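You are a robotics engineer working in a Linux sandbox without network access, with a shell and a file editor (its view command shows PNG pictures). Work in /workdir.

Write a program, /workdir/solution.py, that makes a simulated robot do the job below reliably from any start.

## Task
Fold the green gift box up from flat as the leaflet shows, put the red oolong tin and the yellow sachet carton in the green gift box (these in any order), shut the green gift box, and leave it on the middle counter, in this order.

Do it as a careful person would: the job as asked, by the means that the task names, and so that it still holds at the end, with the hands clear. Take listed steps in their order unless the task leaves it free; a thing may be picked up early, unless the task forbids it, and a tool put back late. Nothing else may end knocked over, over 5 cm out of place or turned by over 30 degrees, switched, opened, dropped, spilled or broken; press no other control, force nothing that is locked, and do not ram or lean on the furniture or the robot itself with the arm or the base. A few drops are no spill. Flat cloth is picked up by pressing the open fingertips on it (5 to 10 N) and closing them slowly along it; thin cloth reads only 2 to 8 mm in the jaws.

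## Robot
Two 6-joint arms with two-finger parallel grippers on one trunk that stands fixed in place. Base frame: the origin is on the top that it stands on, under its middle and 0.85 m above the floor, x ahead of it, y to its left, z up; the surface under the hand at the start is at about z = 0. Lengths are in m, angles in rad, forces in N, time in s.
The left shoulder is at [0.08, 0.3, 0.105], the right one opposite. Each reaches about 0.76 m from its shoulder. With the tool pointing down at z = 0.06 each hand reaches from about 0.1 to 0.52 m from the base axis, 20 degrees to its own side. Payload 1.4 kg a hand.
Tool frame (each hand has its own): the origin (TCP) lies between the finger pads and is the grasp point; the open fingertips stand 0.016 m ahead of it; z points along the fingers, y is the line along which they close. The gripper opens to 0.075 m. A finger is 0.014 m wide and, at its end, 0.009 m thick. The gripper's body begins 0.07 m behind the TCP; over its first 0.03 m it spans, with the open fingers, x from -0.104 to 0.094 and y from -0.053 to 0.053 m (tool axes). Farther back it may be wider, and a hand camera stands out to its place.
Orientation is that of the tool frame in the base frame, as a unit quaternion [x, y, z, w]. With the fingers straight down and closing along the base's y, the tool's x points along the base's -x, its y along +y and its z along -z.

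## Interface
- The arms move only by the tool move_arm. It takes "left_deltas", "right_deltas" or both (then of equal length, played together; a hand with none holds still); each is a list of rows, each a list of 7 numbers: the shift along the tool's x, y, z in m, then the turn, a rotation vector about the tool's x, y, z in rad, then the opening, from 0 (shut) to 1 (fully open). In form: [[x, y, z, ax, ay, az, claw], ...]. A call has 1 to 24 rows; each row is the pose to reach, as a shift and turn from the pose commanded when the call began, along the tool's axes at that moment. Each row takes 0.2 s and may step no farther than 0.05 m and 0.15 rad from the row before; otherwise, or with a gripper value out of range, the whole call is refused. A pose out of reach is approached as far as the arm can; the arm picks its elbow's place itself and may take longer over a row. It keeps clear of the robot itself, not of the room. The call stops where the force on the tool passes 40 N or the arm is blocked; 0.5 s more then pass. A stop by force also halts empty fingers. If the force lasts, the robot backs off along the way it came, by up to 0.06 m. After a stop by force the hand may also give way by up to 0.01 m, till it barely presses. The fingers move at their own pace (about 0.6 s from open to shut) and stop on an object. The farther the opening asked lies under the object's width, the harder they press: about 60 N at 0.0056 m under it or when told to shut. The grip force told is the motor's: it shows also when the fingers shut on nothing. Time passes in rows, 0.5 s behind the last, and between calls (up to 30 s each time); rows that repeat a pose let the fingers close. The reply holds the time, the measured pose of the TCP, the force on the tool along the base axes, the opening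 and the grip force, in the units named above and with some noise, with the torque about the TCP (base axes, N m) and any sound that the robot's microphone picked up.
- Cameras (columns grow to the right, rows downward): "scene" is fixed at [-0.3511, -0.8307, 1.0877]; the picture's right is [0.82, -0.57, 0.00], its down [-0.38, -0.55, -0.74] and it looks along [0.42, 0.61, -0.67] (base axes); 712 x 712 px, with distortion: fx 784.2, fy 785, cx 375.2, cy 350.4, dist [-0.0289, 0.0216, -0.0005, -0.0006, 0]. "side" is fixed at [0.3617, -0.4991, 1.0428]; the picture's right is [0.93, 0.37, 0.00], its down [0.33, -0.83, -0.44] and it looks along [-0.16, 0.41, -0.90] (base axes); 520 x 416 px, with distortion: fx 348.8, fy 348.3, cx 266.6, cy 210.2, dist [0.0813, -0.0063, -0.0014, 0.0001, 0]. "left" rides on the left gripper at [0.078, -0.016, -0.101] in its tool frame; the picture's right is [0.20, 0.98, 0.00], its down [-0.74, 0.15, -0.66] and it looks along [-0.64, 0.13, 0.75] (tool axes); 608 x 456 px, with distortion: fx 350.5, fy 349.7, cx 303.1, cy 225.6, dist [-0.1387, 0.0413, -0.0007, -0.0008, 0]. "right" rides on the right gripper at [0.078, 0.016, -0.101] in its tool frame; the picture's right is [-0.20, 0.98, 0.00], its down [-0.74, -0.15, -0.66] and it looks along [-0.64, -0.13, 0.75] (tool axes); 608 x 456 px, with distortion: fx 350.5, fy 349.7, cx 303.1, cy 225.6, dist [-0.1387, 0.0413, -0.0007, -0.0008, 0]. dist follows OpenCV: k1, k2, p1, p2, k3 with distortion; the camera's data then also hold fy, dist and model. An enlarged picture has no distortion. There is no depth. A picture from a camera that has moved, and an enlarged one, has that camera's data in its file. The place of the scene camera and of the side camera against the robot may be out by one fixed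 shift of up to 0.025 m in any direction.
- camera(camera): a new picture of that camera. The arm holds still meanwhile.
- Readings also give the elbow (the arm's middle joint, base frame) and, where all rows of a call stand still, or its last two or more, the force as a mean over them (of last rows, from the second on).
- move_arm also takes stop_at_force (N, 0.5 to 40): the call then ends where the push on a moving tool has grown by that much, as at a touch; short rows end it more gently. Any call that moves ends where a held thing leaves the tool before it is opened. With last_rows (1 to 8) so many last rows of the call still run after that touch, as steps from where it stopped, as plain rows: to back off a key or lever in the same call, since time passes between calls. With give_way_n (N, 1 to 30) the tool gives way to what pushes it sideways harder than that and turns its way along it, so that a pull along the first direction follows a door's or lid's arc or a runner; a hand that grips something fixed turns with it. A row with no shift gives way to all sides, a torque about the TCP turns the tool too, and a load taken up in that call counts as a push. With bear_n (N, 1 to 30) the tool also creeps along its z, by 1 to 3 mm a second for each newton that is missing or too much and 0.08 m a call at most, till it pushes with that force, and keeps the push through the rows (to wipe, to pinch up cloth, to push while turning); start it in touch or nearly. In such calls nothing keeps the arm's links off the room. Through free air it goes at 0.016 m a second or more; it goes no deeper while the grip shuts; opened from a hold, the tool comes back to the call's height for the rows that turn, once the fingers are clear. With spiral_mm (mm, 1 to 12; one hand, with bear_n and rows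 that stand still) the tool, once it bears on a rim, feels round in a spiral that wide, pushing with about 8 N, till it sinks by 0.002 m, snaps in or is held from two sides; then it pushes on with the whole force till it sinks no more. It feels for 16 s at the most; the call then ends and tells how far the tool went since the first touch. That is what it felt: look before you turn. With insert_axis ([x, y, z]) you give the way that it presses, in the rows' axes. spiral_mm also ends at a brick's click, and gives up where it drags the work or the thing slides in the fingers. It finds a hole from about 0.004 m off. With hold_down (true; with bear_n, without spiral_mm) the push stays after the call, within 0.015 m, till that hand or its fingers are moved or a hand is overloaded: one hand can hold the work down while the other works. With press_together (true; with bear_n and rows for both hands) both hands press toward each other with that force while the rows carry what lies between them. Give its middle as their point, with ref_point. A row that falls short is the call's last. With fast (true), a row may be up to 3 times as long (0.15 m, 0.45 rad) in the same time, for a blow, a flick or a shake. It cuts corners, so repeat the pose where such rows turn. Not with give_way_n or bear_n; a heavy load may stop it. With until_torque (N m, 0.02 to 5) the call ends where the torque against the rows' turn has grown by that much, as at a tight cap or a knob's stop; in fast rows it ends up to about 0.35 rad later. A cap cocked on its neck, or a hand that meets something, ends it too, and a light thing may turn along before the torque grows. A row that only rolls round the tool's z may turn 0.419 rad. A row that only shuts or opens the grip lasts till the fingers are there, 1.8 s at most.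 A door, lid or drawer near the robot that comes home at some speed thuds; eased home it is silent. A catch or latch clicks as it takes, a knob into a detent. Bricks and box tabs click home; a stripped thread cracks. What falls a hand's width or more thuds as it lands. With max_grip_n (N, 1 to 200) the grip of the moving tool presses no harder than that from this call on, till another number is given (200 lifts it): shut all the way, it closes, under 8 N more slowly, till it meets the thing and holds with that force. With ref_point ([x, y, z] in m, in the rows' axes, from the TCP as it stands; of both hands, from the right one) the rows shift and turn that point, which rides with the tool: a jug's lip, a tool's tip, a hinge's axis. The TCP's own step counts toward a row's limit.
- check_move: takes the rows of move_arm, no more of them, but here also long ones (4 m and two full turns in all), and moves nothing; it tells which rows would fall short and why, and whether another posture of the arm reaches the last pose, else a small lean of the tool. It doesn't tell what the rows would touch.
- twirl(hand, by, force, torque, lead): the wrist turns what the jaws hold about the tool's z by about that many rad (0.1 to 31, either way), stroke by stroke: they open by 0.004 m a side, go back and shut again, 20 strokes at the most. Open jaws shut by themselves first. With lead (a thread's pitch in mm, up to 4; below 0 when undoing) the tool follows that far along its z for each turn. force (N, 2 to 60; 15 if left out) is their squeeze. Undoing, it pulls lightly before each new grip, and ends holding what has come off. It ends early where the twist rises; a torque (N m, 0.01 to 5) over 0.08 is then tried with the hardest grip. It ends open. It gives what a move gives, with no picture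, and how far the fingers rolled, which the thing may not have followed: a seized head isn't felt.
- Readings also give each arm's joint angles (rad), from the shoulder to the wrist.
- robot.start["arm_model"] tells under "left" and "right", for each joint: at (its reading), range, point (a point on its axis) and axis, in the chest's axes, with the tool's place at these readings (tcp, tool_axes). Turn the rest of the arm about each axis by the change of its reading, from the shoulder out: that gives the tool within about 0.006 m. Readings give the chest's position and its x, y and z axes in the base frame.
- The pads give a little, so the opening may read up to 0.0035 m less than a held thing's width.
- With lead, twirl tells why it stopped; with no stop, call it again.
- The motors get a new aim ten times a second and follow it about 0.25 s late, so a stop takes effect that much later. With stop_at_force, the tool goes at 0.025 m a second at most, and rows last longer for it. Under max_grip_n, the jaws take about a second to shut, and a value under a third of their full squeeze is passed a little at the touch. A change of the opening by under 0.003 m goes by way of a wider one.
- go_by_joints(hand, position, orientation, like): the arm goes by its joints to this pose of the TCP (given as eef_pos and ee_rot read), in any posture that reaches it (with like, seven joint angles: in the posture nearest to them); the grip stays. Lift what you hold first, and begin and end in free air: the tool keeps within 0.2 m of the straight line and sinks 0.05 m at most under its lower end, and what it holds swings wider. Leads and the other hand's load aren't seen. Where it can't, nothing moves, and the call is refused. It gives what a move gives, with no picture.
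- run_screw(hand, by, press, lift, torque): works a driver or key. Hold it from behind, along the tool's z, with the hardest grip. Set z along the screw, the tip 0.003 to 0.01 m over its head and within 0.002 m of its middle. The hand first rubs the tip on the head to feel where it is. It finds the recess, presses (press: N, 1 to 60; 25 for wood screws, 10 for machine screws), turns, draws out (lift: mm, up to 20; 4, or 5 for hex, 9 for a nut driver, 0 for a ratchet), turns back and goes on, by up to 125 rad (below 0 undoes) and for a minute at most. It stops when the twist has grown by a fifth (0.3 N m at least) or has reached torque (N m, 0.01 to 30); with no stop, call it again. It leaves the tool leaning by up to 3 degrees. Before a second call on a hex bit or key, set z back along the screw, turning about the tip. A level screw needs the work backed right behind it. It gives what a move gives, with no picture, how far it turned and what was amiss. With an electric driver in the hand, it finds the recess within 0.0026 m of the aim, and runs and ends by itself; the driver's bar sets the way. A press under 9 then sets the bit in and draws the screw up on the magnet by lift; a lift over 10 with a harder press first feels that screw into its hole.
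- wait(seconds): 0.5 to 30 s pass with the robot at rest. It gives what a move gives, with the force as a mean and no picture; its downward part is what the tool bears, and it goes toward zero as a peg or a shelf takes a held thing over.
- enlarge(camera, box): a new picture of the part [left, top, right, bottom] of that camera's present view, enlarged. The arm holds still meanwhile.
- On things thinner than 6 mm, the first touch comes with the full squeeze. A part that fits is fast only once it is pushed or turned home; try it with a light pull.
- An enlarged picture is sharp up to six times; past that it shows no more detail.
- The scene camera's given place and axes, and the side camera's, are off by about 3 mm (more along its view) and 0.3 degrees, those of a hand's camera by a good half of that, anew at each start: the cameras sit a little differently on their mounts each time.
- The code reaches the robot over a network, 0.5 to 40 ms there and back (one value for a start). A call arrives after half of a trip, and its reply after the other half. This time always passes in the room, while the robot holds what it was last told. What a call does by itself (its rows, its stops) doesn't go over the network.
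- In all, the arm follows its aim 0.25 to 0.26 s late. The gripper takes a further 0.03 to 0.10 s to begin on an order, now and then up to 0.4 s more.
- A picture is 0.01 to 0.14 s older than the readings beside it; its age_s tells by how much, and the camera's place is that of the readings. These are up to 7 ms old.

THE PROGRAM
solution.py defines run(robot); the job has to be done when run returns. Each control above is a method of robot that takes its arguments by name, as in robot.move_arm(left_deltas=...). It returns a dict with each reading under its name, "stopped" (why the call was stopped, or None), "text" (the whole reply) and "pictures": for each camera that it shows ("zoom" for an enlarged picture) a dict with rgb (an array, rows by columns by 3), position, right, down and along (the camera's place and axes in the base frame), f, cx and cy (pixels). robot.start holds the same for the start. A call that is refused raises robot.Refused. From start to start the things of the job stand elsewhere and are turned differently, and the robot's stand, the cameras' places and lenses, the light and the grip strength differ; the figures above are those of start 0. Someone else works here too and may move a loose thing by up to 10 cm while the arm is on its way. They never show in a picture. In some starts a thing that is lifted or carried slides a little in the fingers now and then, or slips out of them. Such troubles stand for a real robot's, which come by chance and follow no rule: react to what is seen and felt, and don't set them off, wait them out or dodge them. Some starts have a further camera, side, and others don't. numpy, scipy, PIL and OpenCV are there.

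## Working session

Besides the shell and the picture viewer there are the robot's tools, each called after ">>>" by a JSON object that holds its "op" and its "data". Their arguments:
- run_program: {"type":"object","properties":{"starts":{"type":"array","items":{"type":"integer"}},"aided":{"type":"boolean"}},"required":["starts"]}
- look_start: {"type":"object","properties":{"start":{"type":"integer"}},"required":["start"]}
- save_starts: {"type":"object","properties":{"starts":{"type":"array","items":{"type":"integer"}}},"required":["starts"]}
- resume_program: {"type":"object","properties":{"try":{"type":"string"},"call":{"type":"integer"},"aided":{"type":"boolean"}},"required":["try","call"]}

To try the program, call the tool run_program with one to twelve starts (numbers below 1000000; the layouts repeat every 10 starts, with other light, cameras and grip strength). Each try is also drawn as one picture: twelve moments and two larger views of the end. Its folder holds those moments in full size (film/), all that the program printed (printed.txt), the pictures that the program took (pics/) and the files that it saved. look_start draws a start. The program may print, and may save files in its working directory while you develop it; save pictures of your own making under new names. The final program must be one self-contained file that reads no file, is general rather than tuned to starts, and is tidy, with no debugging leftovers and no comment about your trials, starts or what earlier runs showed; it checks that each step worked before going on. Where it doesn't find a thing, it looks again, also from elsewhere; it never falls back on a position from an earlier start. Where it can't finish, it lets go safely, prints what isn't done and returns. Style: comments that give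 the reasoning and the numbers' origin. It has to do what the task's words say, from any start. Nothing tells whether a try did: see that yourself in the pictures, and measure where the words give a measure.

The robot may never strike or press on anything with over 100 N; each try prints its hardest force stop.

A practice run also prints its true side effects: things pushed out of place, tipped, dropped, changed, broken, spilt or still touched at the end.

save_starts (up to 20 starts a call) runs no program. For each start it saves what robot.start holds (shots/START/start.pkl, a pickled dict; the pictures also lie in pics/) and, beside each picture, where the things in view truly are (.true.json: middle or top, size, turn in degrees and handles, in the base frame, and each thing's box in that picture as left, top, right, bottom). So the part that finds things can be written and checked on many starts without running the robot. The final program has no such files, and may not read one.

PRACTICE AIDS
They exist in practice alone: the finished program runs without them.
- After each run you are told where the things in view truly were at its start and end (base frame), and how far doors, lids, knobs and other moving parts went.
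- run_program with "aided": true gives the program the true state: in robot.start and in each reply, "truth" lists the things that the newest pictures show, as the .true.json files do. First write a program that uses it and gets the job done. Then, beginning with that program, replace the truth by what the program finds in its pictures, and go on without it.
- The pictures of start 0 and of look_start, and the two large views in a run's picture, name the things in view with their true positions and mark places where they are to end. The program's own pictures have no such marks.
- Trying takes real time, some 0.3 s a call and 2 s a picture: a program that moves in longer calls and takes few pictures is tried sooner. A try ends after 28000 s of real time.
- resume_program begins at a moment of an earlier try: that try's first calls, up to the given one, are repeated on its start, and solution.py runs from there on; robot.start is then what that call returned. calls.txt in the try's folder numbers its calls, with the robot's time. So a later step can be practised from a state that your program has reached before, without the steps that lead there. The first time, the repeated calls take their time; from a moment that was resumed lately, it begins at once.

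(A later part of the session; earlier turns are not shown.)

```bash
        """Pinches the front wall from one side, sets it upright, slides the box to a place and presses it down."""
        side = SIGN[hand]
        along = 34 if 'outer' + LETTER[side] in self.world.locked else 48    # clear of a finished side wall

        def grip(angle):
            return about(HINGE['front'][0], HINGE['front'][1] * (angle - 90)) @ at(
                [-HALF_DEPTH, side * along, 39], aimed(270, 38, 90, side))

        if not self.holds(hand, 'front wall'):
            self.pinch(hand, grip(self.world.angles['front']), 'front wall')
        elif gap(self.box(), to)[0] < 25:
            return
        self.follow(hand, way(grip(89), force=-2 * Z), way(force=-force * Z), box=to, step=12, swing=2.3, rest=1)
        self.world.expect(to, {'front': 89})
        self.look()

    def release(self):
        if self.holder:
            (hand, where), self.holder = self.holder, None
            self.withdraw(hand, *((28, 45) if isinstance(where, str) else (0, 22)))

    def withdraw(self, hand, opening, distance):
        """Ends any push, opens the jaws and draws the fingers back along their length, as far as the arm can."""
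        T = self.tool(hand)
        while distance > 5 and self.posture(hand, T @ up(-distance))[1] < .03:
            distance -= 5
        self.move(hand, way(T, force=NIL), way(opening=opening), *[way()] * (2 * (opening > 0)), T @ up(-distance), step=12)


E
cat > f_job.py <<'E'
# ---------------------------------------------------------------------------------- the steps
# Folded card springs back: a crease held at some angle for five seconds comes to rest at about
# 0.66 x (angle - 12). So each is folded well past the angle that it is to keep. Of several creases
# in a row, the first to break takes all the folding; so the holder is set right beside the one meant.

SETTLE = 5


def rest_angle(folded):
    return .66 * (folded - 12)


class Job(Bench):
    """The steps of the leaflet, and the choice of the next one."""

    # Making room.

    def tuck_is_free(self):
        """Whether a finger fits between the blank's far end and the leaflet, where both hands reach."""
        ends = apply(self.box(), [[TUCK_END, 45, 0], [TUCK_END, -45, 0]])
        return (ends[:, 0].max() < self.before_leaflet(28, 400) and abs(ends[:, 1].mean() - 100) < 35
                and abs(wrap(self.world.state[5])) < 20)

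    def pull_back(self):
        """Two fingertips in the corners between lid and wings push the blank back and steer it."""
        self.release()
        R, lands = aimed(0, 20, 180), {}

        def corner(side, clear=0):
            return at([205 + clear, side * (WING_FOOT + 8 + clear), 0], R, [7, 0, 16])

        self.travel('left', self.box() @ up(18) @ corner(1, 6), 0)
        self.approach('right', corner(-1, 6), 18 * Z, 0)
        B = self.box()
        heights = self.feel({hand: B @ corner(SIGN[hand], 6) for hand in HANDS})
        # Pushed sideways at its far end, the blank turns about a point 63 mm behind the floor's middle
        # (its centre of friction at u = 55, less 135^2 / 155 for its radius of gyration).
        pivot, length, goal = apply(B, [-63, 0, 0]), TUCK_END + 63, self.before_leaflet(42, 380)
        for back in range(0, 200, 4):
            end = pivot - back * B[:3, 0]
            yaw = np.clip(np.degrees(np.arcsin(np.clip((100 - end[1]) / length, -1, 1))), -15, 15)
            if end[0] + length * np.cos(np.radians(yaw)) + 45 * abs(np.sin(np.radians(yaw))) < goal:
                break
        stages = [B, pose(-.8 * back * B[:3, 0]) @ B]
        stages += [mix(pose(pivot - .8 * back * B[:3, 0], B[:3, :3]), flat(*end[:2], yaw), share) @ pose([63, 0, 0])
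                   for share in (.25, .5, .75, 1)]
        for hand in HANDS:
            lands[hand] = [way(up(heights[hand]) @ B @ corner(SIGN[hand], 6), force=-2 * Z)]
            lands[hand] += [up(heights[hand]) @ stage @ corner(SIGN[hand]) for stage in stages]
        self.move_together(lands, swing=1.7, rest=2)
        self.move_together({hand: [way(stages[-1] @ up(3) @ corner(SIGN[hand], 4), force=NIL),
                                   stages[-1] @ up(50) @ corner(SIGN[hand], 4)] for hand in HANDS}, step=12)
        self.world.expect(stages[-1])
        self.look(HANDS)
        self.park('right')

    # Raising a flat panel. No finger fits under it, so the back of the shut jaws presses on its
    # end and takes it up by friction. From the counter that holds to 45 degrees, which leaves the
    # panel ajar; a second pass then sets the fingers lower than the edge and can go all the way.

    def lift_edge(self, hand, crease, along, orientation, angle, holder, force):
        point, axis, out = HINGE[crease]
        panel, length = {'tuck': ('tuck', TUCK_END - LID_END), 'front': ('front', HEIGHT)}.get(
            crease, ('inner' + crease[-1], INNER_END - OUTER_END))
        start = max(self.world.angles[crease], 0)

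        def edge(bent):
            return apply(fold({crease: bent})[panel], point + along * axis + length * out - CARD / 2 * Z)

        below = np.clip(edge(start)[2] - 2, 0, 13) if start > 6 else 0
        start, level = (start if below else 0), 0

        def touch(bent, off=0, above=0):
            R = orientation(bent)
            lower = below * (Z if bent < 90 else fold({crease: bent})[panel][:3, :3] @ out)
            return at(edge(bent) - lower + off * out + (level + above) * Z, R, [0, -8 * np.sign(R[:, 1] @ out), 16])

        def push(bent):
            return -out * np.interp(bent, [45, 90, 150], [force, 3, 1.5]) + Z * np.interp(bent, [90, 150], [0, -3])

        holder(self.box() @ touch(start, 8, 30))
        self.approach(hand, touch(start, 8), (18 + below) * Z, 0)
        if below < 4:
            level = self.feel({hand: self.box() @ touch(start, 6, .4)})[hand] + .4
        self.follow(hand, way(touch(start, 6), force=NIL), touch(start), way(force=push(0)), step=3)
        self.follow(hand, touch(start, 0, 2), step=1)
        rising = np.linspace(start + 2, angle, 12)[1:]
        self.follow(hand, *[way(touch(bent), force=push(bent)) for bent in rising], step=4 if angle < 60 else 6)
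        self.wait(SETTLE if angle > 100 else 3)
        rest = .9 * rest_angle(angle)
        self.follow(hand, way(touch(angle - 10), force=push(angle) / 3),
                    *[way(touch(bent, 2), force=NIL) for bent in np.linspace(angle - 15, rest, 5)],
                    touch(rest, 10), touch(rest, 10, 30))
        return max(start - 5, -3), rest_angle(angle) - 2, rest_angle(angle) + 14

    def held_by(self, hand, point, R, force):
        """A holder for lift_edge. The other hand goes near its work first, while it still has a way there."""
        def holder(waiting):
            if not self.holds(hand, point):
                self.release()
                self.travel(OTHER[hand], waiting, 0)
                self.pin(hand, point, R, force)
        return holder

    def lift_tuck(self):
        """The tuck becomes the handle for all that hangs on the back wall."""
        ajar = self.world.angles['tuck'] > 12
        outcome = self.lift_edge('left', 'tuck', 0, lambda bent: aimed(180, -3, 90), 90 if ajar else 46,
                                 self.held_by('right', (145, 0), aimed(20, 35, 270), 25), 5.5 if ajar else 7)
        self.inspect('left', {'tuck': outcome})

    def pinch_tuck(self):
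        """Gives the grip's pose in the tuck's frame. A tuck that leans out is set upright by the shutting jaws."""
        self.release()
        self.park('right')
        angles = self.world.angles
        upright = max(angles['tuck'], 90 - angles['back'] - angles['lid'])
        grip = inv(fold({'tuck': 90})['tuck']) @ at(HINGE['tuck'][0] + [0, 3, 14], aimed(0, 0, 90))
        T = fold({**angles, 'tuck': upright})['tuck'] @ grip
        wide = pose([28 * np.sin(np.radians(upright - angles['tuck'])) + 2, 0, 0]) @ T
        self.approach('left', wide, 45 * Z, 68)
        self.follow('left', wide, step=12)
        self.shut_on_card('left', T, 'tuck', step=3)
        self.world.expect(angles={'tuck': upright})
        return T

    def front_place(self):
        """Turned like this, the blank's front lies clear of the post and the raised lid clear of the leaflet."""
        return flat(self.before_leaflet(175, 213), 40, -28)

    def slide(self, hand, T, to):
        self.follow(hand, T, box=to, step=12, swing=2.3, rest=1)
        self.world.expect(to)

    def raise_lid(self):
        """Bends the back crease by the tuck, which makes the blank short enough to be slid out from under the post."""
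        T = self.pinch_tuck()
        start = self.world.angles['back']
        self.slide('left', T, flat(self.before_leaflet(270, 125), 90, 0))
        self.holder = None    # the left hand keeps its pinch while the right one pins a side flap
        self.pin('right', (25, -170), aimed(90, 15, 215), 25)
        back, tuck = HINGE['back'][0], HINGE['tuck'][0]
        grip = about(back, start * Y) @ inv(self.box()) @ self.arms['left'].meant

        def raised(angle, pull):
            # The tuck is let out and the hand leant over, or the wrist would run out of travel;
            # a pull of 2 mm keeps lid and back wall in line.
            return (about(back, -angle * Y) @ pose([pull * min(1, angle / 20), 0, 0])
                    @ about(tuck, np.interp(angle, [0, 30, 100], [0, 20, 65]) * Y)
                    @ about(tuck + 15 * Z, -np.interp(angle, [30, 70], [0, 15]) * X) @ grip)

        self.follow('left', *[raised(angle, 2) for angle in np.linspace(start, 85, 13)[1:]], step=10)
        self.wait(SETTLE)
        self.follow('left', *[raised(angle, 0) for angle in np.linspace(85, 48, 5)[1:]], step=10)
        self.world.expect(angles={'back': 45, 'tuck': 58})
        self.release()
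        self.holder = 'left', 'tuck'
        self.park('right')
        self.slide('left', raised(48, 0), self.front_place())
        self.release()
        self.inspect('left', {'back': (-3, 38, 60), 'tuck': (20, 48, 80), 'lid': (-12, 0, 45)})

    def slide_by_tuck(self):
        self.slide('left', self.pinch_tuck(), self.front_place())
        self.release()
        self.inspect('left', {'tuck': (20, 50, 80)})

    # Leaflet, picture 2: front and back walls.

    def lift_front(self):
        def orientation(bent):    # leaning aside keeps the wrist off the raised lid
            return turn(X, -np.interp(bent, [45, 90, 120], [0, 25, 30])) @ aimed(0, np.interp(bent, [45, 90, 144], [-3, 0, 15]), 90)

        ajar = self.world.angles['front'] > 12
        outcome = self.lift_edge('left', 'front', 38, orientation, 144 if ajar else 46,
                                 self.held_by('right', (8, -35), aimed(140, 28, 260), 28), 6 if ajar else 8)
        if ajar:
            self.release()
        self.inspect('left', {'front': outcome, 'front earL': (-20, -5, 10)} if ajar else {'front': outcome})

    def fold_back(self):
        """Pinched by its ear, the back wall can be folded against the counter. Past 137 degrees the ears
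        bear on the floor, and a fingertip of the other hand presses it on to about 149."""
        self.release()
        self.park('left')
        start, to = self.world.angles['back'], flat(self.before_leaflet(135, 255), 15, 0)
        z, x = unit([-.669, .743, 0]), unit([-.743, -.669, 0])    # in the ear's plane, 42 degrees off its length
        grip = at([HALF_DEPTH + 38, -98, CARD / 2], np.c_[x, np.cross(z, x), z])
        self.pinch('right', fold({'back': start})['back'] @ grip, 'back ear', 45, 30)
        B = self.box()
        self.move('right', *[way(mix(B, to, min((angle - start) / 45, 1)) @ fold({'back': angle})['back'] @ grip, force=-3 * Z)
                             for angle in np.linspace(start, 137, 9)[1:]], step=10, rest=1)
        self.world.expect(to, {'back': 133, 'lid': 0})
        self.look(ranges={'back': (100, 145), 'lid': (-25, 15)})
        angles = self.world.angles

        def press(angle):
            return against({**angles, 'back': angle}, 'back', (HALF_DEPTH + 50, 45), aimed(270, 15, 200))

        self.approach('left', press(angles['back'] - 4), [8, 0, 20], 0)
        self.follow('left', press(angles['back'] - 4), way(press(angles['back']), force=-3 * Z), step=4)
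        self.release()
        self.follow('left', *[way(press(angle), force=-6 * Z) for angle in (145, 151, 156)], step=3)
        self.wait(SETTLE + 1)
        self.follow('left', way(press(140), force=NIL), press(125), pose([5, 5, 0]) @ press(110),
                    pose([15, 30, 0]) @ press(100), pose([20, 90, 15]) @ press(100), step=10)
        self.world.expect(angles={'back earL': -12, 'back earR': -12, 'lid': 0, 'back': 85})
        self.park('right')
        self.inspect('left', {'back': (40, 85, 110), 'front': (50, 82, 100), 'lid': (-20, 0, 25), 'tuck': (20, 48, 70)})

    # Pictures 3 to 5, one side after the other: the hand of that side works and the other one holds.

    def side_place(self, side):
        return flat(self.before_leaflet(135, 242), -35 * side, 0)

    def break_top(self, side):
        """The crease over the outer wall must be broken first. Else the inner wall alone folds, and lands on the ears."""
        hand, other, k = HAND_AT[side], HAND_AT[-side], LETTER[side]
        point = (-10, 101 * side)
        if not self.holds(other, point) and np.any(np.greater(gap(self.box(), self.side_place(side)), (18, 8))):
            self.release()
            self.park(hand)
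            self.hold_front(other, self.side_place(side), 2)
        outcome = self.lift_edge(hand, 'top' + k, -20 * side, lambda bent: aimed(270, -3, 180, side), 50,
                                 self.held_by(other, point, aimed(45, 36, 195, side), 22), 6)
        self.inspect(hand, {'top' + k: outcome, 'inner' + k: (-5, 1, 30), 'outer' + k: (-3, 0, 30)})

    def fold_ear(self, side, wall):
        """Pushes low on the ear: higher up, the push would tip its wall over instead."""
        hand, ear = HAND_AT[side], f'{wall} ear{LETTER[side]}'
        self.hold_front(HAND_AT[-side], self.side_place(side))
        # fold, and the hand's azimuth, tilt and camera that keep it clear of the lid and the other hand
        table = {'back': [(0, 308, 45, 220), (45, 308, 45, 218), (90, 305, 45, 218), (120, 300, 46, 222), (150, 300, 46, 225)],
                 'front': [(0, 325, 35, 205), (45, 320, 35, 220), (90, 310, 35, 225), (120, 300, 35, 232), (150, 290, 35, 235)]}[wall]
        start, point = self.world.angles[ear], ((HALF_DEPTH + 11) * (1 if wall == 'back' else -1), side * (EAR_FOOT + 40))

        def push(angle, force=0):
            angles = {'back': 87, 'front': 88, ear: angle}
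            return way(against(angles, ear, point, aimed(*blend(angle, table), side)), force=force * inward(angles, ear))

        behind = pose(3 * Z - 6 * push(start, 1.5)[2]) @ push(start)[0]
        self.approach(hand, behind, [0, 10 * side, 18], 0)
        self.follow(hand, behind, step=6)
        self.follow(hand, *[push(angle, 1.5) for angle in np.linspace(start, 136, 13)], step=10)
        self.wait(SETTLE)
        self.follow(hand, *[push(angle) for angle in np.linspace(136, 78, 6)], pose([0, 40 * side, 30]) @ push(78)[0], step=12)
        self.inspect(hand, {ear: (start - 10, 84, 120)})

    @staticmethod
    def astride_side(side, point, tilt, forward, opening):
        """Jaws that open across a side wall, with the edge of the outer pad at a point."""
        return at(point, turn(X, -side * tilt) @ aimed(0, forward, 180), [0, side * opening / 2, 16])

    def raise_side(self, side):
        """Sets the inner wall upright with one finger, pinches it, and bends the outer wall's foot by it."""
        hand, k = HAND_AT[side], LETTER[side]
        self.hold_front(HAND_AT[-side], self.side_place(side))
        angles = self.world.angles

        def end(top):
            return apply(fold({'outer' + k: angles['outer' + k] * (90 - top) / 70, 'top' + k: top})['inner' + k], [-22, side * INNER_END, 0])

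        start = angles['top' + k] + angles['inner' + k]
        below = np.clip(end(start)[2] - 2.5, 0, 13)

        def touch(top, off=0, force=0):
            point = end(top) + [0, side * off, -below]
            opening = np.clip(abs(point[1]) - 132, 18, OPEN)    # the inner finger stays over the outer wall
            return way(self.astride_side(side, point, 3, np.interp(top, [35, 88], [0, 20]), opening), opening, -side * force * Y)

        def held(outer):
            level = turn(X, -side * 8 * outer / 90)
            crease = apply(fold({'outer' + k: outer})['outer' + k], [-8, side * OUTER_END, CARD / 2])
            return at(crease + 38 * level[:, 2], level @ aimed(0, 20, 180))

        T, opening, _ = touch(start, 7)
        self.approach(hand, T, 22 * Z, opening)
        self.follow(hand, T, step=6)
        self.follow(hand, touch(start), touch(start, force=4), step=3)
        self.follow(hand, *[touch(top, force=np.interp(top, [25, 60, 88], [4, 2.5, 1])) for top in np.linspace(start, 88, 9)[1:]], step=5)
        self.follow(hand, way(held(0), 15, NIL), way(opening=0), step=6, rest=3)
        if self.width(hand) > .7:
            self.follow(hand, *[way(held(outer), force=1.5 * inward({'outer' + k: outer}, 'outer' + k))
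                                for outer in np.linspace(0, 90, 9)[1:]], step=7, rest=2)
            self.wait(SETTLE)
            self.follow(hand, *[way(held(outer), force=NIL) for outer in (80, 68, 55)])
        T = inv(self.box()) @ self.arms[hand].meant
        self.follow(hand, way(opening=8), way(up(8) @ T, 45), way(pose([0, 5 * side, 45]) @ T, 52))
        self.inspect(hand, {'outer' + k: (-3, 47, 75), 'top' + k: (-3, 24, 80), 'inner' + k: (-5, 1, 60)})

    def set_back_upright(self, side):
        """A wall that leans out lifts its ear's corner into the way of the wall that is rolled over it."""
        hand, wing, angles = HAND_AT[side], 'wing' + LETTER[side], self.world.angles
        self.hold_front(HAND_AT[-side], self.side_place(side))

        def push(back):
            return against({**angles, 'back': back}, wing, (150, 88 * side), aimed(262, 42, 175, side))

        behind = pose([8, 0, 0]) @ push(angles['back'])
        self.approach(hand, behind, [10, 25 * side, 15], 0)
        self.follow(hand, behind, push(angles['back']), push(95), step=5, rest=3)
        self.follow(hand, push(78), pose([8, 50 * side, 30]) @ push(78))
        self.inspect(hand, {'back': (60, 88, 100)})

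    def roll_side(self, side):
        """One finger sweeps the inner wall up and over the ears; then the jaws, astride the wall, squeeze it home."""
        hand, k = HAND_AT[side], LETTER[side]
        self.hold_front(HAND_AT[-side], self.side_place(side))
        chain = ['outer' + k, 'top' + k, 'inner' + k]
        start = [self.world.angles[name] for name in chain]

        def sweep(angles, tilt, forward, u, opening, force):
            angles, R = dict(zip(chain, angles)), turn(X, -side * tilt) @ aimed(0, forward, 180)
            T = against(angles, chain[2], (u, side * (TOP_END + 26)), R, opening, [0, -side * (opening / 2 + 4), 16])
            return way(T, opening, force * inward(angles, chain[2]))

        def astride(tilt, opening, depth, outer=90):
            point = apply(fold({chain[0]: outer})[chain[0]], [-4, side * (OUTER_END - depth), 0])
            return way(self.astride_side(side, point, tilt, 33, opening), opening, NIL)

        if sum(start) < 150:
            first = sweep(start, 36, 20, -5, 44, 1.5)
            self.approach(hand, pose([0, 7 * side, 0]) @ first[0], [0, 12 * side, 8], 44)
            self.follow(hand, pose([0, 7 * side, 0]) @ first[0], first,
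                        *[sweep(np.maximum(angles, start), *rest) for angles, *rest in (
                            ((70, 45, 5), 36, 30, 0, 44, 1.5), ((90, 55, 8), 36, 35, 3, 44, 1.5),
                            ((90, 75, 10), 34, 36, 3, 42, 2.5), ((90, 92, 12), 30, 36, 2, 40, 3))], step=7)
        else:    # rolled over already, but not locked
            self.approach(hand, astride(20, 66, -12, start[0] - 8)[0], 10 * Z, 66)
            self.follow(hand, astride(20, 66, 14, start[0] - 8), astride(20, 50, 18), step=6)
        if self.world.locked:    # the finished side now holds the walls, and the hands would be too close
            self.release()
            self.park(HAND_AT[-side])
        self.follow(hand, astride(20, 36, 22), astride(8, 30, 30), astride(0, 22, 34), step=6, rest=1)
        self.follow(hand, way(astride(0, 12, 34)[0], 0), step=6, rest=5)
        # The tab has scraped over the floor and pushed the wall's top up. Pressing down while the grip
        # is eased lets it drop into its slot.
        T = self.arms[hand].meant = self.tool(hand)
        self.move(hand, way(T, 0, -18 * Z), rest=1)
        self.move(hand, way(up(-1) @ T, 7), way(up(-3) @ T, 8), way(up(-5) @ T, 9), step=1, rest=2)
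        T = astride(0, 9.7, 38)[0]
        self.follow(hand, way(T, 22, NIL), way(T, 60), step=35, rest=3)
        self.follow(hand, up(60) @ T, step=20)
        self.inspect(hand, {chain[0]: (25, 88, 96), chain[2]: (0, 91, 100), chain[1]: (15, 88, 100)})
        outer, top, inner = (self.world.angles[name] for name in chain)
        if outer > 82 and outer + top + inner > 250:
            self.world.locked.update({chain[0]: 89.5, chain[1]: 88, chain[2]: 91, 'front ear' + k: 89, 'back ear' + k: 89})

    # The items.

    def in_the_way(self, name):
        """Whether it lies where the blank is slid about: within 285 mm of the middle between the arms."""
        T = self.world.items.get(name)
        return T is None or np.min(abs(apply(T, grid((-.5, .5), (-.5, .5), [0]) * ITEMS[name])[:, 1])) < 285

    def pick(self, name):
        """Grips an item across its width. Gives the hand and its tilt."""
        self.release()
        T = self.locate(name)
        hand = 'left' if T[1, 3] > 0 else 'right'
        self.park(OTHER[hand])

        def grips(T):
            return [(at([*T[:2, 3], 7], aimed(camera + 180, tilt, camera)), tilt)
                    for tilt in (12, 0, 24) for camera in bearing(T[:3, 0]) + np.array([0, 180])]

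        def ease(option):
            q, margin = self.posture(hand, option[0])
            gaps = self.gaps(hand, q, OPEN)
            beside = min(gaps[other].min() for other in ('robot', 'leaflet') if other in gaps)
            return min(beside, 15) + min(100 * margin, 30) - abs(option[1] - 12) / 4

        for _ in range(4):
            self.travel(hand, up(55) @ max(grips(T), key=ease)[0], OPEN)
            before, T = T, self.locate(name, hand)
            G, tilt = max(grips(T), key=lambda option: ease(option) - gap(option[0], self.tool(hand))[1])
            if norm((T - before)[:2, 3]) < 15 and gap(G, self.tool(hand))[1] < 20:
                break
        else:
            raise Trouble(f'the {name} does not keep still')
        self.move(hand, up(35) @ G, step=10, rest=1)
        self.move(hand, G, stop_at_force=22)
        self.move(hand, way(G, 0), rest=5, max_grip_n=20)
        self.check_grip(hand, name)
        self.note_item(name, None)
        self.arms[hand].load = name
        self.move(hand, up(45) @ G, step=10)
        self.check_grip(hand, name)
        return hand, tilt

    def check_grip(self, hand, name):
        if abs(self.width(hand) - ITEMS[name][1]) > 6:
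            raise Trouble(f'the {name} is not in the jaws')

    def unhand(self, hand):
        self.arms[hand].load = None
        self.move(hand, way(opening=min(self.width(hand) + 8, OPEN)), rest=4, max_grip_n=200)

    def put_down(self, hand, tilt=12):
        """Lays what the hand holds on the counter, outside the arm's foot and clear of the blank."""
        name, side = self.arms[hand].load, SIGN[hand]
        G = at([250, 410 * side, 7.5], aimed(30, tilt, 210, side))
        self.travel(hand, up(35) @ G)
        self.move(hand, G, step=6, rest=1)
        self.unhand(hand)
        self.move(hand, way(up(60) @ G, OPEN), step=12)
        self.note_item(name, pose([*G[:2, 3], ITEMS[name][2] / 2], turn(Z, 30 * side)))
        self.locate(name, hand)

    def set_aside(self, name):
        if name not in self.world.items:
            self.locate(name)
        if self.in_the_way(name):
            hand, tilt = self.pick(name)
            self.put_down(hand, tilt)
            self.park(hand)

    def find_inside(self, name, hand):
        """The item's pose in the box's frame, or None if it isn't seen there."""
        height = CARD + sum(ITEMS[other][2] for other in self.packed)
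        spots = apply(self.box(), grid((-20, 0, 20), (-40, -20, 0, 20, 40), [height + 17]))
        self.face(hand, spots.mean(0), spots, lambda rays: rays.any(1).sum())
        views = self.look([hand])
        T = self.world.find_item(views + [self.view(source, spots, 90) for source in self.fixed], name, spots.mean(0), height)
        return None if T is None else inv(self.box()) @ T

    def pack(self, name):
        """The open jaws would not fit in the box, so the item is let go 25 mm over its place, under the
        overhang of the tuck. It comes in from the front, with the hand leant back."""
        self.release()
        self.park(*HANDS)
        self.look()
        hand, tilt = self.pick(name)
        side = SIGN[hand]
        G = at([7, -4 * side, 35], turn(Y, -14) @ aimed(270, tilt, 90, side))
        over, outside = pose([-22, 0, 55]) @ G, pose([-82, 0, 65]) @ G
        self.approach(hand, outside, NIL, None)
        self.check_grip(hand, name)
        self.follow(hand, over, G, rest=1)
        self.unhand(hand)
        self.follow(hand, over, outside, step=12)
        if self.find_inside(name, hand) is not None:
            self.packed.append(name)
        self.park(hand)

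    # Pictures 6 and 7: the wings, and the lid with its tuck.

    def fold_wing(self, side):
        """From the side, the front finger sweeps the wing round while the other one passes behind the lid;
        then the jaws squeeze it flat on the lid."""
        hand, wing = HAND_AT[side], 'wing' + LETTER[side]
        if not self.holds(HAND_AT[-side], 'front wall'):
            self.release()
            self.park(hand)
        self.hold_front(HAND_AT[-side], flat(self.before_leaflet(135, 235), -20 * side, 0), 8)
        now, R = self.world.angles, aimed(270, 68, 90, side)

        def sweep(angle, back, lid, reach, force):
            angles, point = {**now, wing: angle, 'back': back, 'lid': lid}, (148, side * (WING_FOOT + reach))
            opening = np.clip(72 - apply(fold(angles)[wing], [*point, 0])[0], 0, 62) if angle > 30 else 0
            T = against(angles, wing, point, R, opening, [0, -np.sign(R[0, 1]) * (opening / 2 + 4), 16])
            return way(T, opening, force * inward(angles, wing))

        def squeeze(ahead, opening):
            return way(at(apply(fold({'back': 87})['lid'], [150, 46 * side, CARD]) - ahead * X, R), opening, NIL)

        # The lid yields to the push until the wing's crease breaks, and to the other side afterwards.
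        keys = [(12, 90, 6, 32, 3), (28, 90, 10, 34, 4.5), (50, 90, 8, 36, 3.5), (70, 90, 4, 34, 2.5),
                (90, 89, 0, 32, 2), (112, 87, -3, 31, 2), (132, 86, -5, 30, 3)]
        first = sweep(now[wing], now['back'], now['lid'], 30, 0)
        behind = pose(-6 * inward(now, wing)) @ first[0]
        self.approach(hand, behind, [5, 45 * side, 15], first[1])
        self.follow(hand, behind, step=6)
        self.follow(hand, first, *[sweep(*key) for key in keys if key[0] > now[wing] + 8], step=7)
        for opening in (22, 9):
            self.follow(hand, squeeze(opening / 2 - 3, opening), step=5, rest=3)
        self.wait(SETTLE)
        T = squeeze(24, 68)
        self.follow(hand, T, step=35, rest=2)
        self.follow(hand, T[0] @ up(-70))
        self.inspect(hand, {wing: (-10, 92, 130), 'lid': (-15, 0, 30), 'tuck': (20, 48, 80)})

    def shut_lid(self):
        """The jaws straddle the ridge between lid and tuck. Pressing down, the front finger folds the tuck under;
        then the hand swings the lid down with the tuck held in, and at last one finger presses it home."""
        to = flat(self.before_leaflet(125, 245), -28, -20)    # turned so that the right wrist has its travel
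        if np.any(np.greater(gap(self.box(), to), (15, 6))):
            if not self.holds('left', 'front wall'):
                self.release()
                self.park('right')
            self.hold_front('left', to, 2)
        self.release()
        self.park('left')
        self.look()
        now = self.world.angles

        def astride(lid, tuck, reach, lean, clear, ahead, down):
            poses = fold({'back': 90, 'lid': lid, 'tuck': tuck})
            point, R = apply(poses['tuck'], [LID_END + reach, 0, 0]), turn(Y, lean - lid) @ aimed(270, 24, 90, -1)
            across = R[:, 1] * np.sign(R[0, 1])
            opening = np.clip(apply(inv(poses['lid']), point)[2] / -(across @ poses['lid'][:3, 2]) + clear, 0, OPEN)
            return way(at(point + across * opening / 2, R), opening, [-ahead, 0, -down])

        def press(lid, force):
            R = turn(Y, -28) @ aimed(270, 20, 90, -1)
            point = apply(fold({'back': 90, 'lid': lid})['lid'], [187, 0, 0])
            return way(at(point, R, [0, 35 * np.sign(R[0, 1]), 16]), 70, -force * Z)

        # On the way down the rear finger keeps 14 mm behind the lid, or it would land on the ridge and tip the box.
        lid = now['lid'] + now['back'] - 90
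        folding = [(lid, tuck, 38, 8 + (tuck - 45) / 19 + .38 * lid, 14, 0, 2) for tuck in (85, 105, 122) if tuck > now['tuck'] + 5]
        swinging = [(5, 118, 38, 14, 0, 1, 3), (18, 116, 38, 18, 0, 2.5, 4), (33, 115, 38, 22, 0, 1.5, 4), (46, 115, 38, 26, 0, .5, 3),
                    (57, 115, 38, 30, 0, 0, 3), (68, 112, 30, 32, 0, 0, 3), (75, 106, 24, 38, 0, 0, 3)]
        T, opening, _ = astride(lid, now['tuck'], 38, 8 + .38 * lid, 14, 0, 0)
        self.approach('right', up(6) @ T, 15 * Z, opening)
        self.follow('right', up(6) @ T, *[astride(*key) for key in folding + [key for key in swinging if key[0] > lid + 3]], step=6)
        self.follow('right', press(75, 2), step=4, rest=1)
        self.follow('right', press(82, 3), press(90, 3), press(90, 9), step=4, rest=1)
        self.wait(3)
        self.follow('right', press(90, 0), up(60) @ press(90, 0)[0], step=6)
        self.world.expect(angles={'wingL': 90, 'wingR': 90})
        self.inspect('right', {'lid': (-10, 90, 95), 'tuck': (30, 89, 120), 'wingL': (0, 90, 110), 'wingR': (0, 90, 110)})

    # The order of the work.

    def next_step(self):
        """The first thing that the box, as last seen, still needs: a method and its arguments, or None."""
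        angles, locked = self.world.angles, self.world.locked
        if not locked:
            for name in ITEMS:
                if self.in_the_way(name):
                    return self.set_aside, name
            if angles['back'] < 26:
                return (self.raise_lid if angles['tuck'] > 36 else self.lift_tuck if self.tuck_is_free() else self.pull_back),
            if angles['front'] < 66:
                far = angles['back'] < 60 and np.any(np.greater(gap(self.box(), self.front_place()), (25, 12)))
                return (self.slide_by_tuck if far else self.lift_front),
            if angles['back'] < 68:
                return self.fold_back,
        for side, k in LETTER.items():
            if 'outer' + k in locked:
                continue
            if angles['outer' + k] + angles['top' + k] + angles['inner' + k] < 11:
                return self.break_top, side
            for wall in ('back', 'front'):
                if angles[f'{wall} ear{k}'] < 68 and angles['outer' + k] < 30:
                    return self.fold_ear, side, wall
            if angles['outer' + k] < 30:
                return self.raise_side, side
            return (self.set_back_upright if angles['back'] < 84 and not locked else self.roll_side), side
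        for name in ('carton', 'tin'):
            if name not in self.packed:
                return self.pack, name
        if angles['lid'] < 85:
            for side, k in LETTER.items():
                if angles['wing' + k] < 76:
                    return self.fold_wing, side
            return self.shut_lid,
        return None

    def let_go(self):
        """Ends every grip and push gently and takes the hands away, whatever else has gone wrong."""
        self.holder = None
        for hand, arm in self.arms.items():
            if arm.load and self.width(hand) < 30:
                arm.load = None
            with contextlib.suppress(Trouble):
                if arm.load:
                    self.put_down(hand)
                self.move(hand, way(self.tool(hand), force=NIL), max_grip_n=200)
                self.withdraw(hand, min(self.width(hand) + 25, OPEN) if self.width(hand) > .7 else 0, 35)
        for hand in HANDS:
            with contextlib.suppress(Trouble):
                self.park(hand)

    def recover(self):
        """After a mishap nothing is taken for granted: the box is measured again from both sides."""
        self.let_go()
        ranges = {name: (min(angle - 45, 0), max(angle + 45, 95)) for name, angle in self.world.angles.items()}
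        for hand in HANDS:
            points = carry(stacked(fold(self.world.angles, self.world.box))[RIM_PANEL[::3]], RIM_POINT[::3])
            self.face(hand, apply(self.box(), 45 * Z), points, lambda rays: rays.any(1).sum())
        self.look(HANDS, ranges)
        self.park(*HANDS)

    def missing(self):
        angles = self.world.angles
        checks = {'the box is not folded up': len(self.world.locked) == 10,
                  **{f'the {name} is not in the box': name in self.packed for name in ITEMS},
                  'the lid is not shut': angles['lid'] >= 85 and angles['back'] > 80}
        return [lack for lack, fine in checks.items() if not fine]

    def work(self):
        """Does step after step, each a few times at most."""
        tries = collections.Counter()
        while step := self.next_step():
            method, *arguments = step
            label = ' '.join([method.__name__, *map(str, arguments)])
            tries[label] += 1
            if tries[label] > 6:
                raise Trouble(f'no way on from {label}')
            try:
                method(*arguments)
            except Trouble as trouble:
                print(f'{label}: {trouble}')
                with contextlib.suppress(Trouble):
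                    self.recover()
        self.release()
        self.park(*HANDS)


def run(robot):
    job = Job(robot)
    try:
        job.get_bearings()
        job.work()
    except Trouble as trouble:
        print('Giving up:', trouble)
        job.let_go()
    print('Not done: ' + '; '.join(job.missing()) if job.missing() else 'The box is folded, packed and shut.')
E
python - <<'E'
p='/workdir/src/a_geometry.py'; s=open(p).read()
s=s.replace("import collections\n","import collections\nimport contextlib\n").replace('''decide anew."""

''','''decide anew."""


class Blocked(Trouble):
    """There is no free way to a pose; nothing has moved."""

''',1)
open(p,'w').write(s)
p='/workdir/src/d_motion.py'; s=open(p).read()
s=s.replace("raise Trouble(f'there is no free way","raise Blocked(f'there is no free way"); open(p,'w').write(s)
p='/workdir/src/c_vision.py'; s=open(p).read()
s=s.replace("GOOD_FIT = .7    # share of the expected edges that is found when the model is right","GOOD_FIT, POOR_FIT = .7, .55    # share of the expected edges that is found when the model is right, and wrong"); open(p,'w').write(s)
E
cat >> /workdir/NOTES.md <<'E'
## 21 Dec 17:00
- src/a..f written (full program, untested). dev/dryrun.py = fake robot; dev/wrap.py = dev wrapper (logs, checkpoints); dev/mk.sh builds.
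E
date
```

```text
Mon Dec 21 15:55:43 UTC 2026
```

```bash
cd /workdir; ls; ls src dev; wc -l src/*
```

```text
__pycache__
bak
dev
pics
runs
shots
solution.py
src
start0
dev:
all.py
b.sh
body1.py
body2.pkl
body2.py
box.py
cal.pkl
cal.py
cal2.py
cal3.py
cal4.py
cal5.py
caldata.pkl
clr.py
des.py
dry.py
e12.py
e13.py
e14.py
e15.py
e16.py
e17.py
e18.py
e19.py
e20.py
e21.py
e22.py
e23.py
e24.py
e25.py
e26.py
e27.py
e28.py
e29.py
e30.py
e31.py
e32.py
e33.py
e34.py
e35.py
e36.py
e37.py
e38.py
e39.py
e40.py
e41.py
e42.py
e43.py
e44.py
e45.py
fit0.py
hist.py
kin.py
last.sh
lib0.py
lib1.py
lib2.py
lib3.py
mont.py
off.py
old
prim.py
self2.pkl
t.py
t2.py
t3.py
undef.py
viz.py

src:
a_geometry.py
b_arm.py
c_vision.py
d_motion.py
e_bench.py
f_job.py
   287 src/a_geometry.py
   139 src/b_arm.py
   452 src/c_vision.py
   274 src/d_motion.py
   262 src/e_bench.py
   620 src/f_job.py
  2034 total
```

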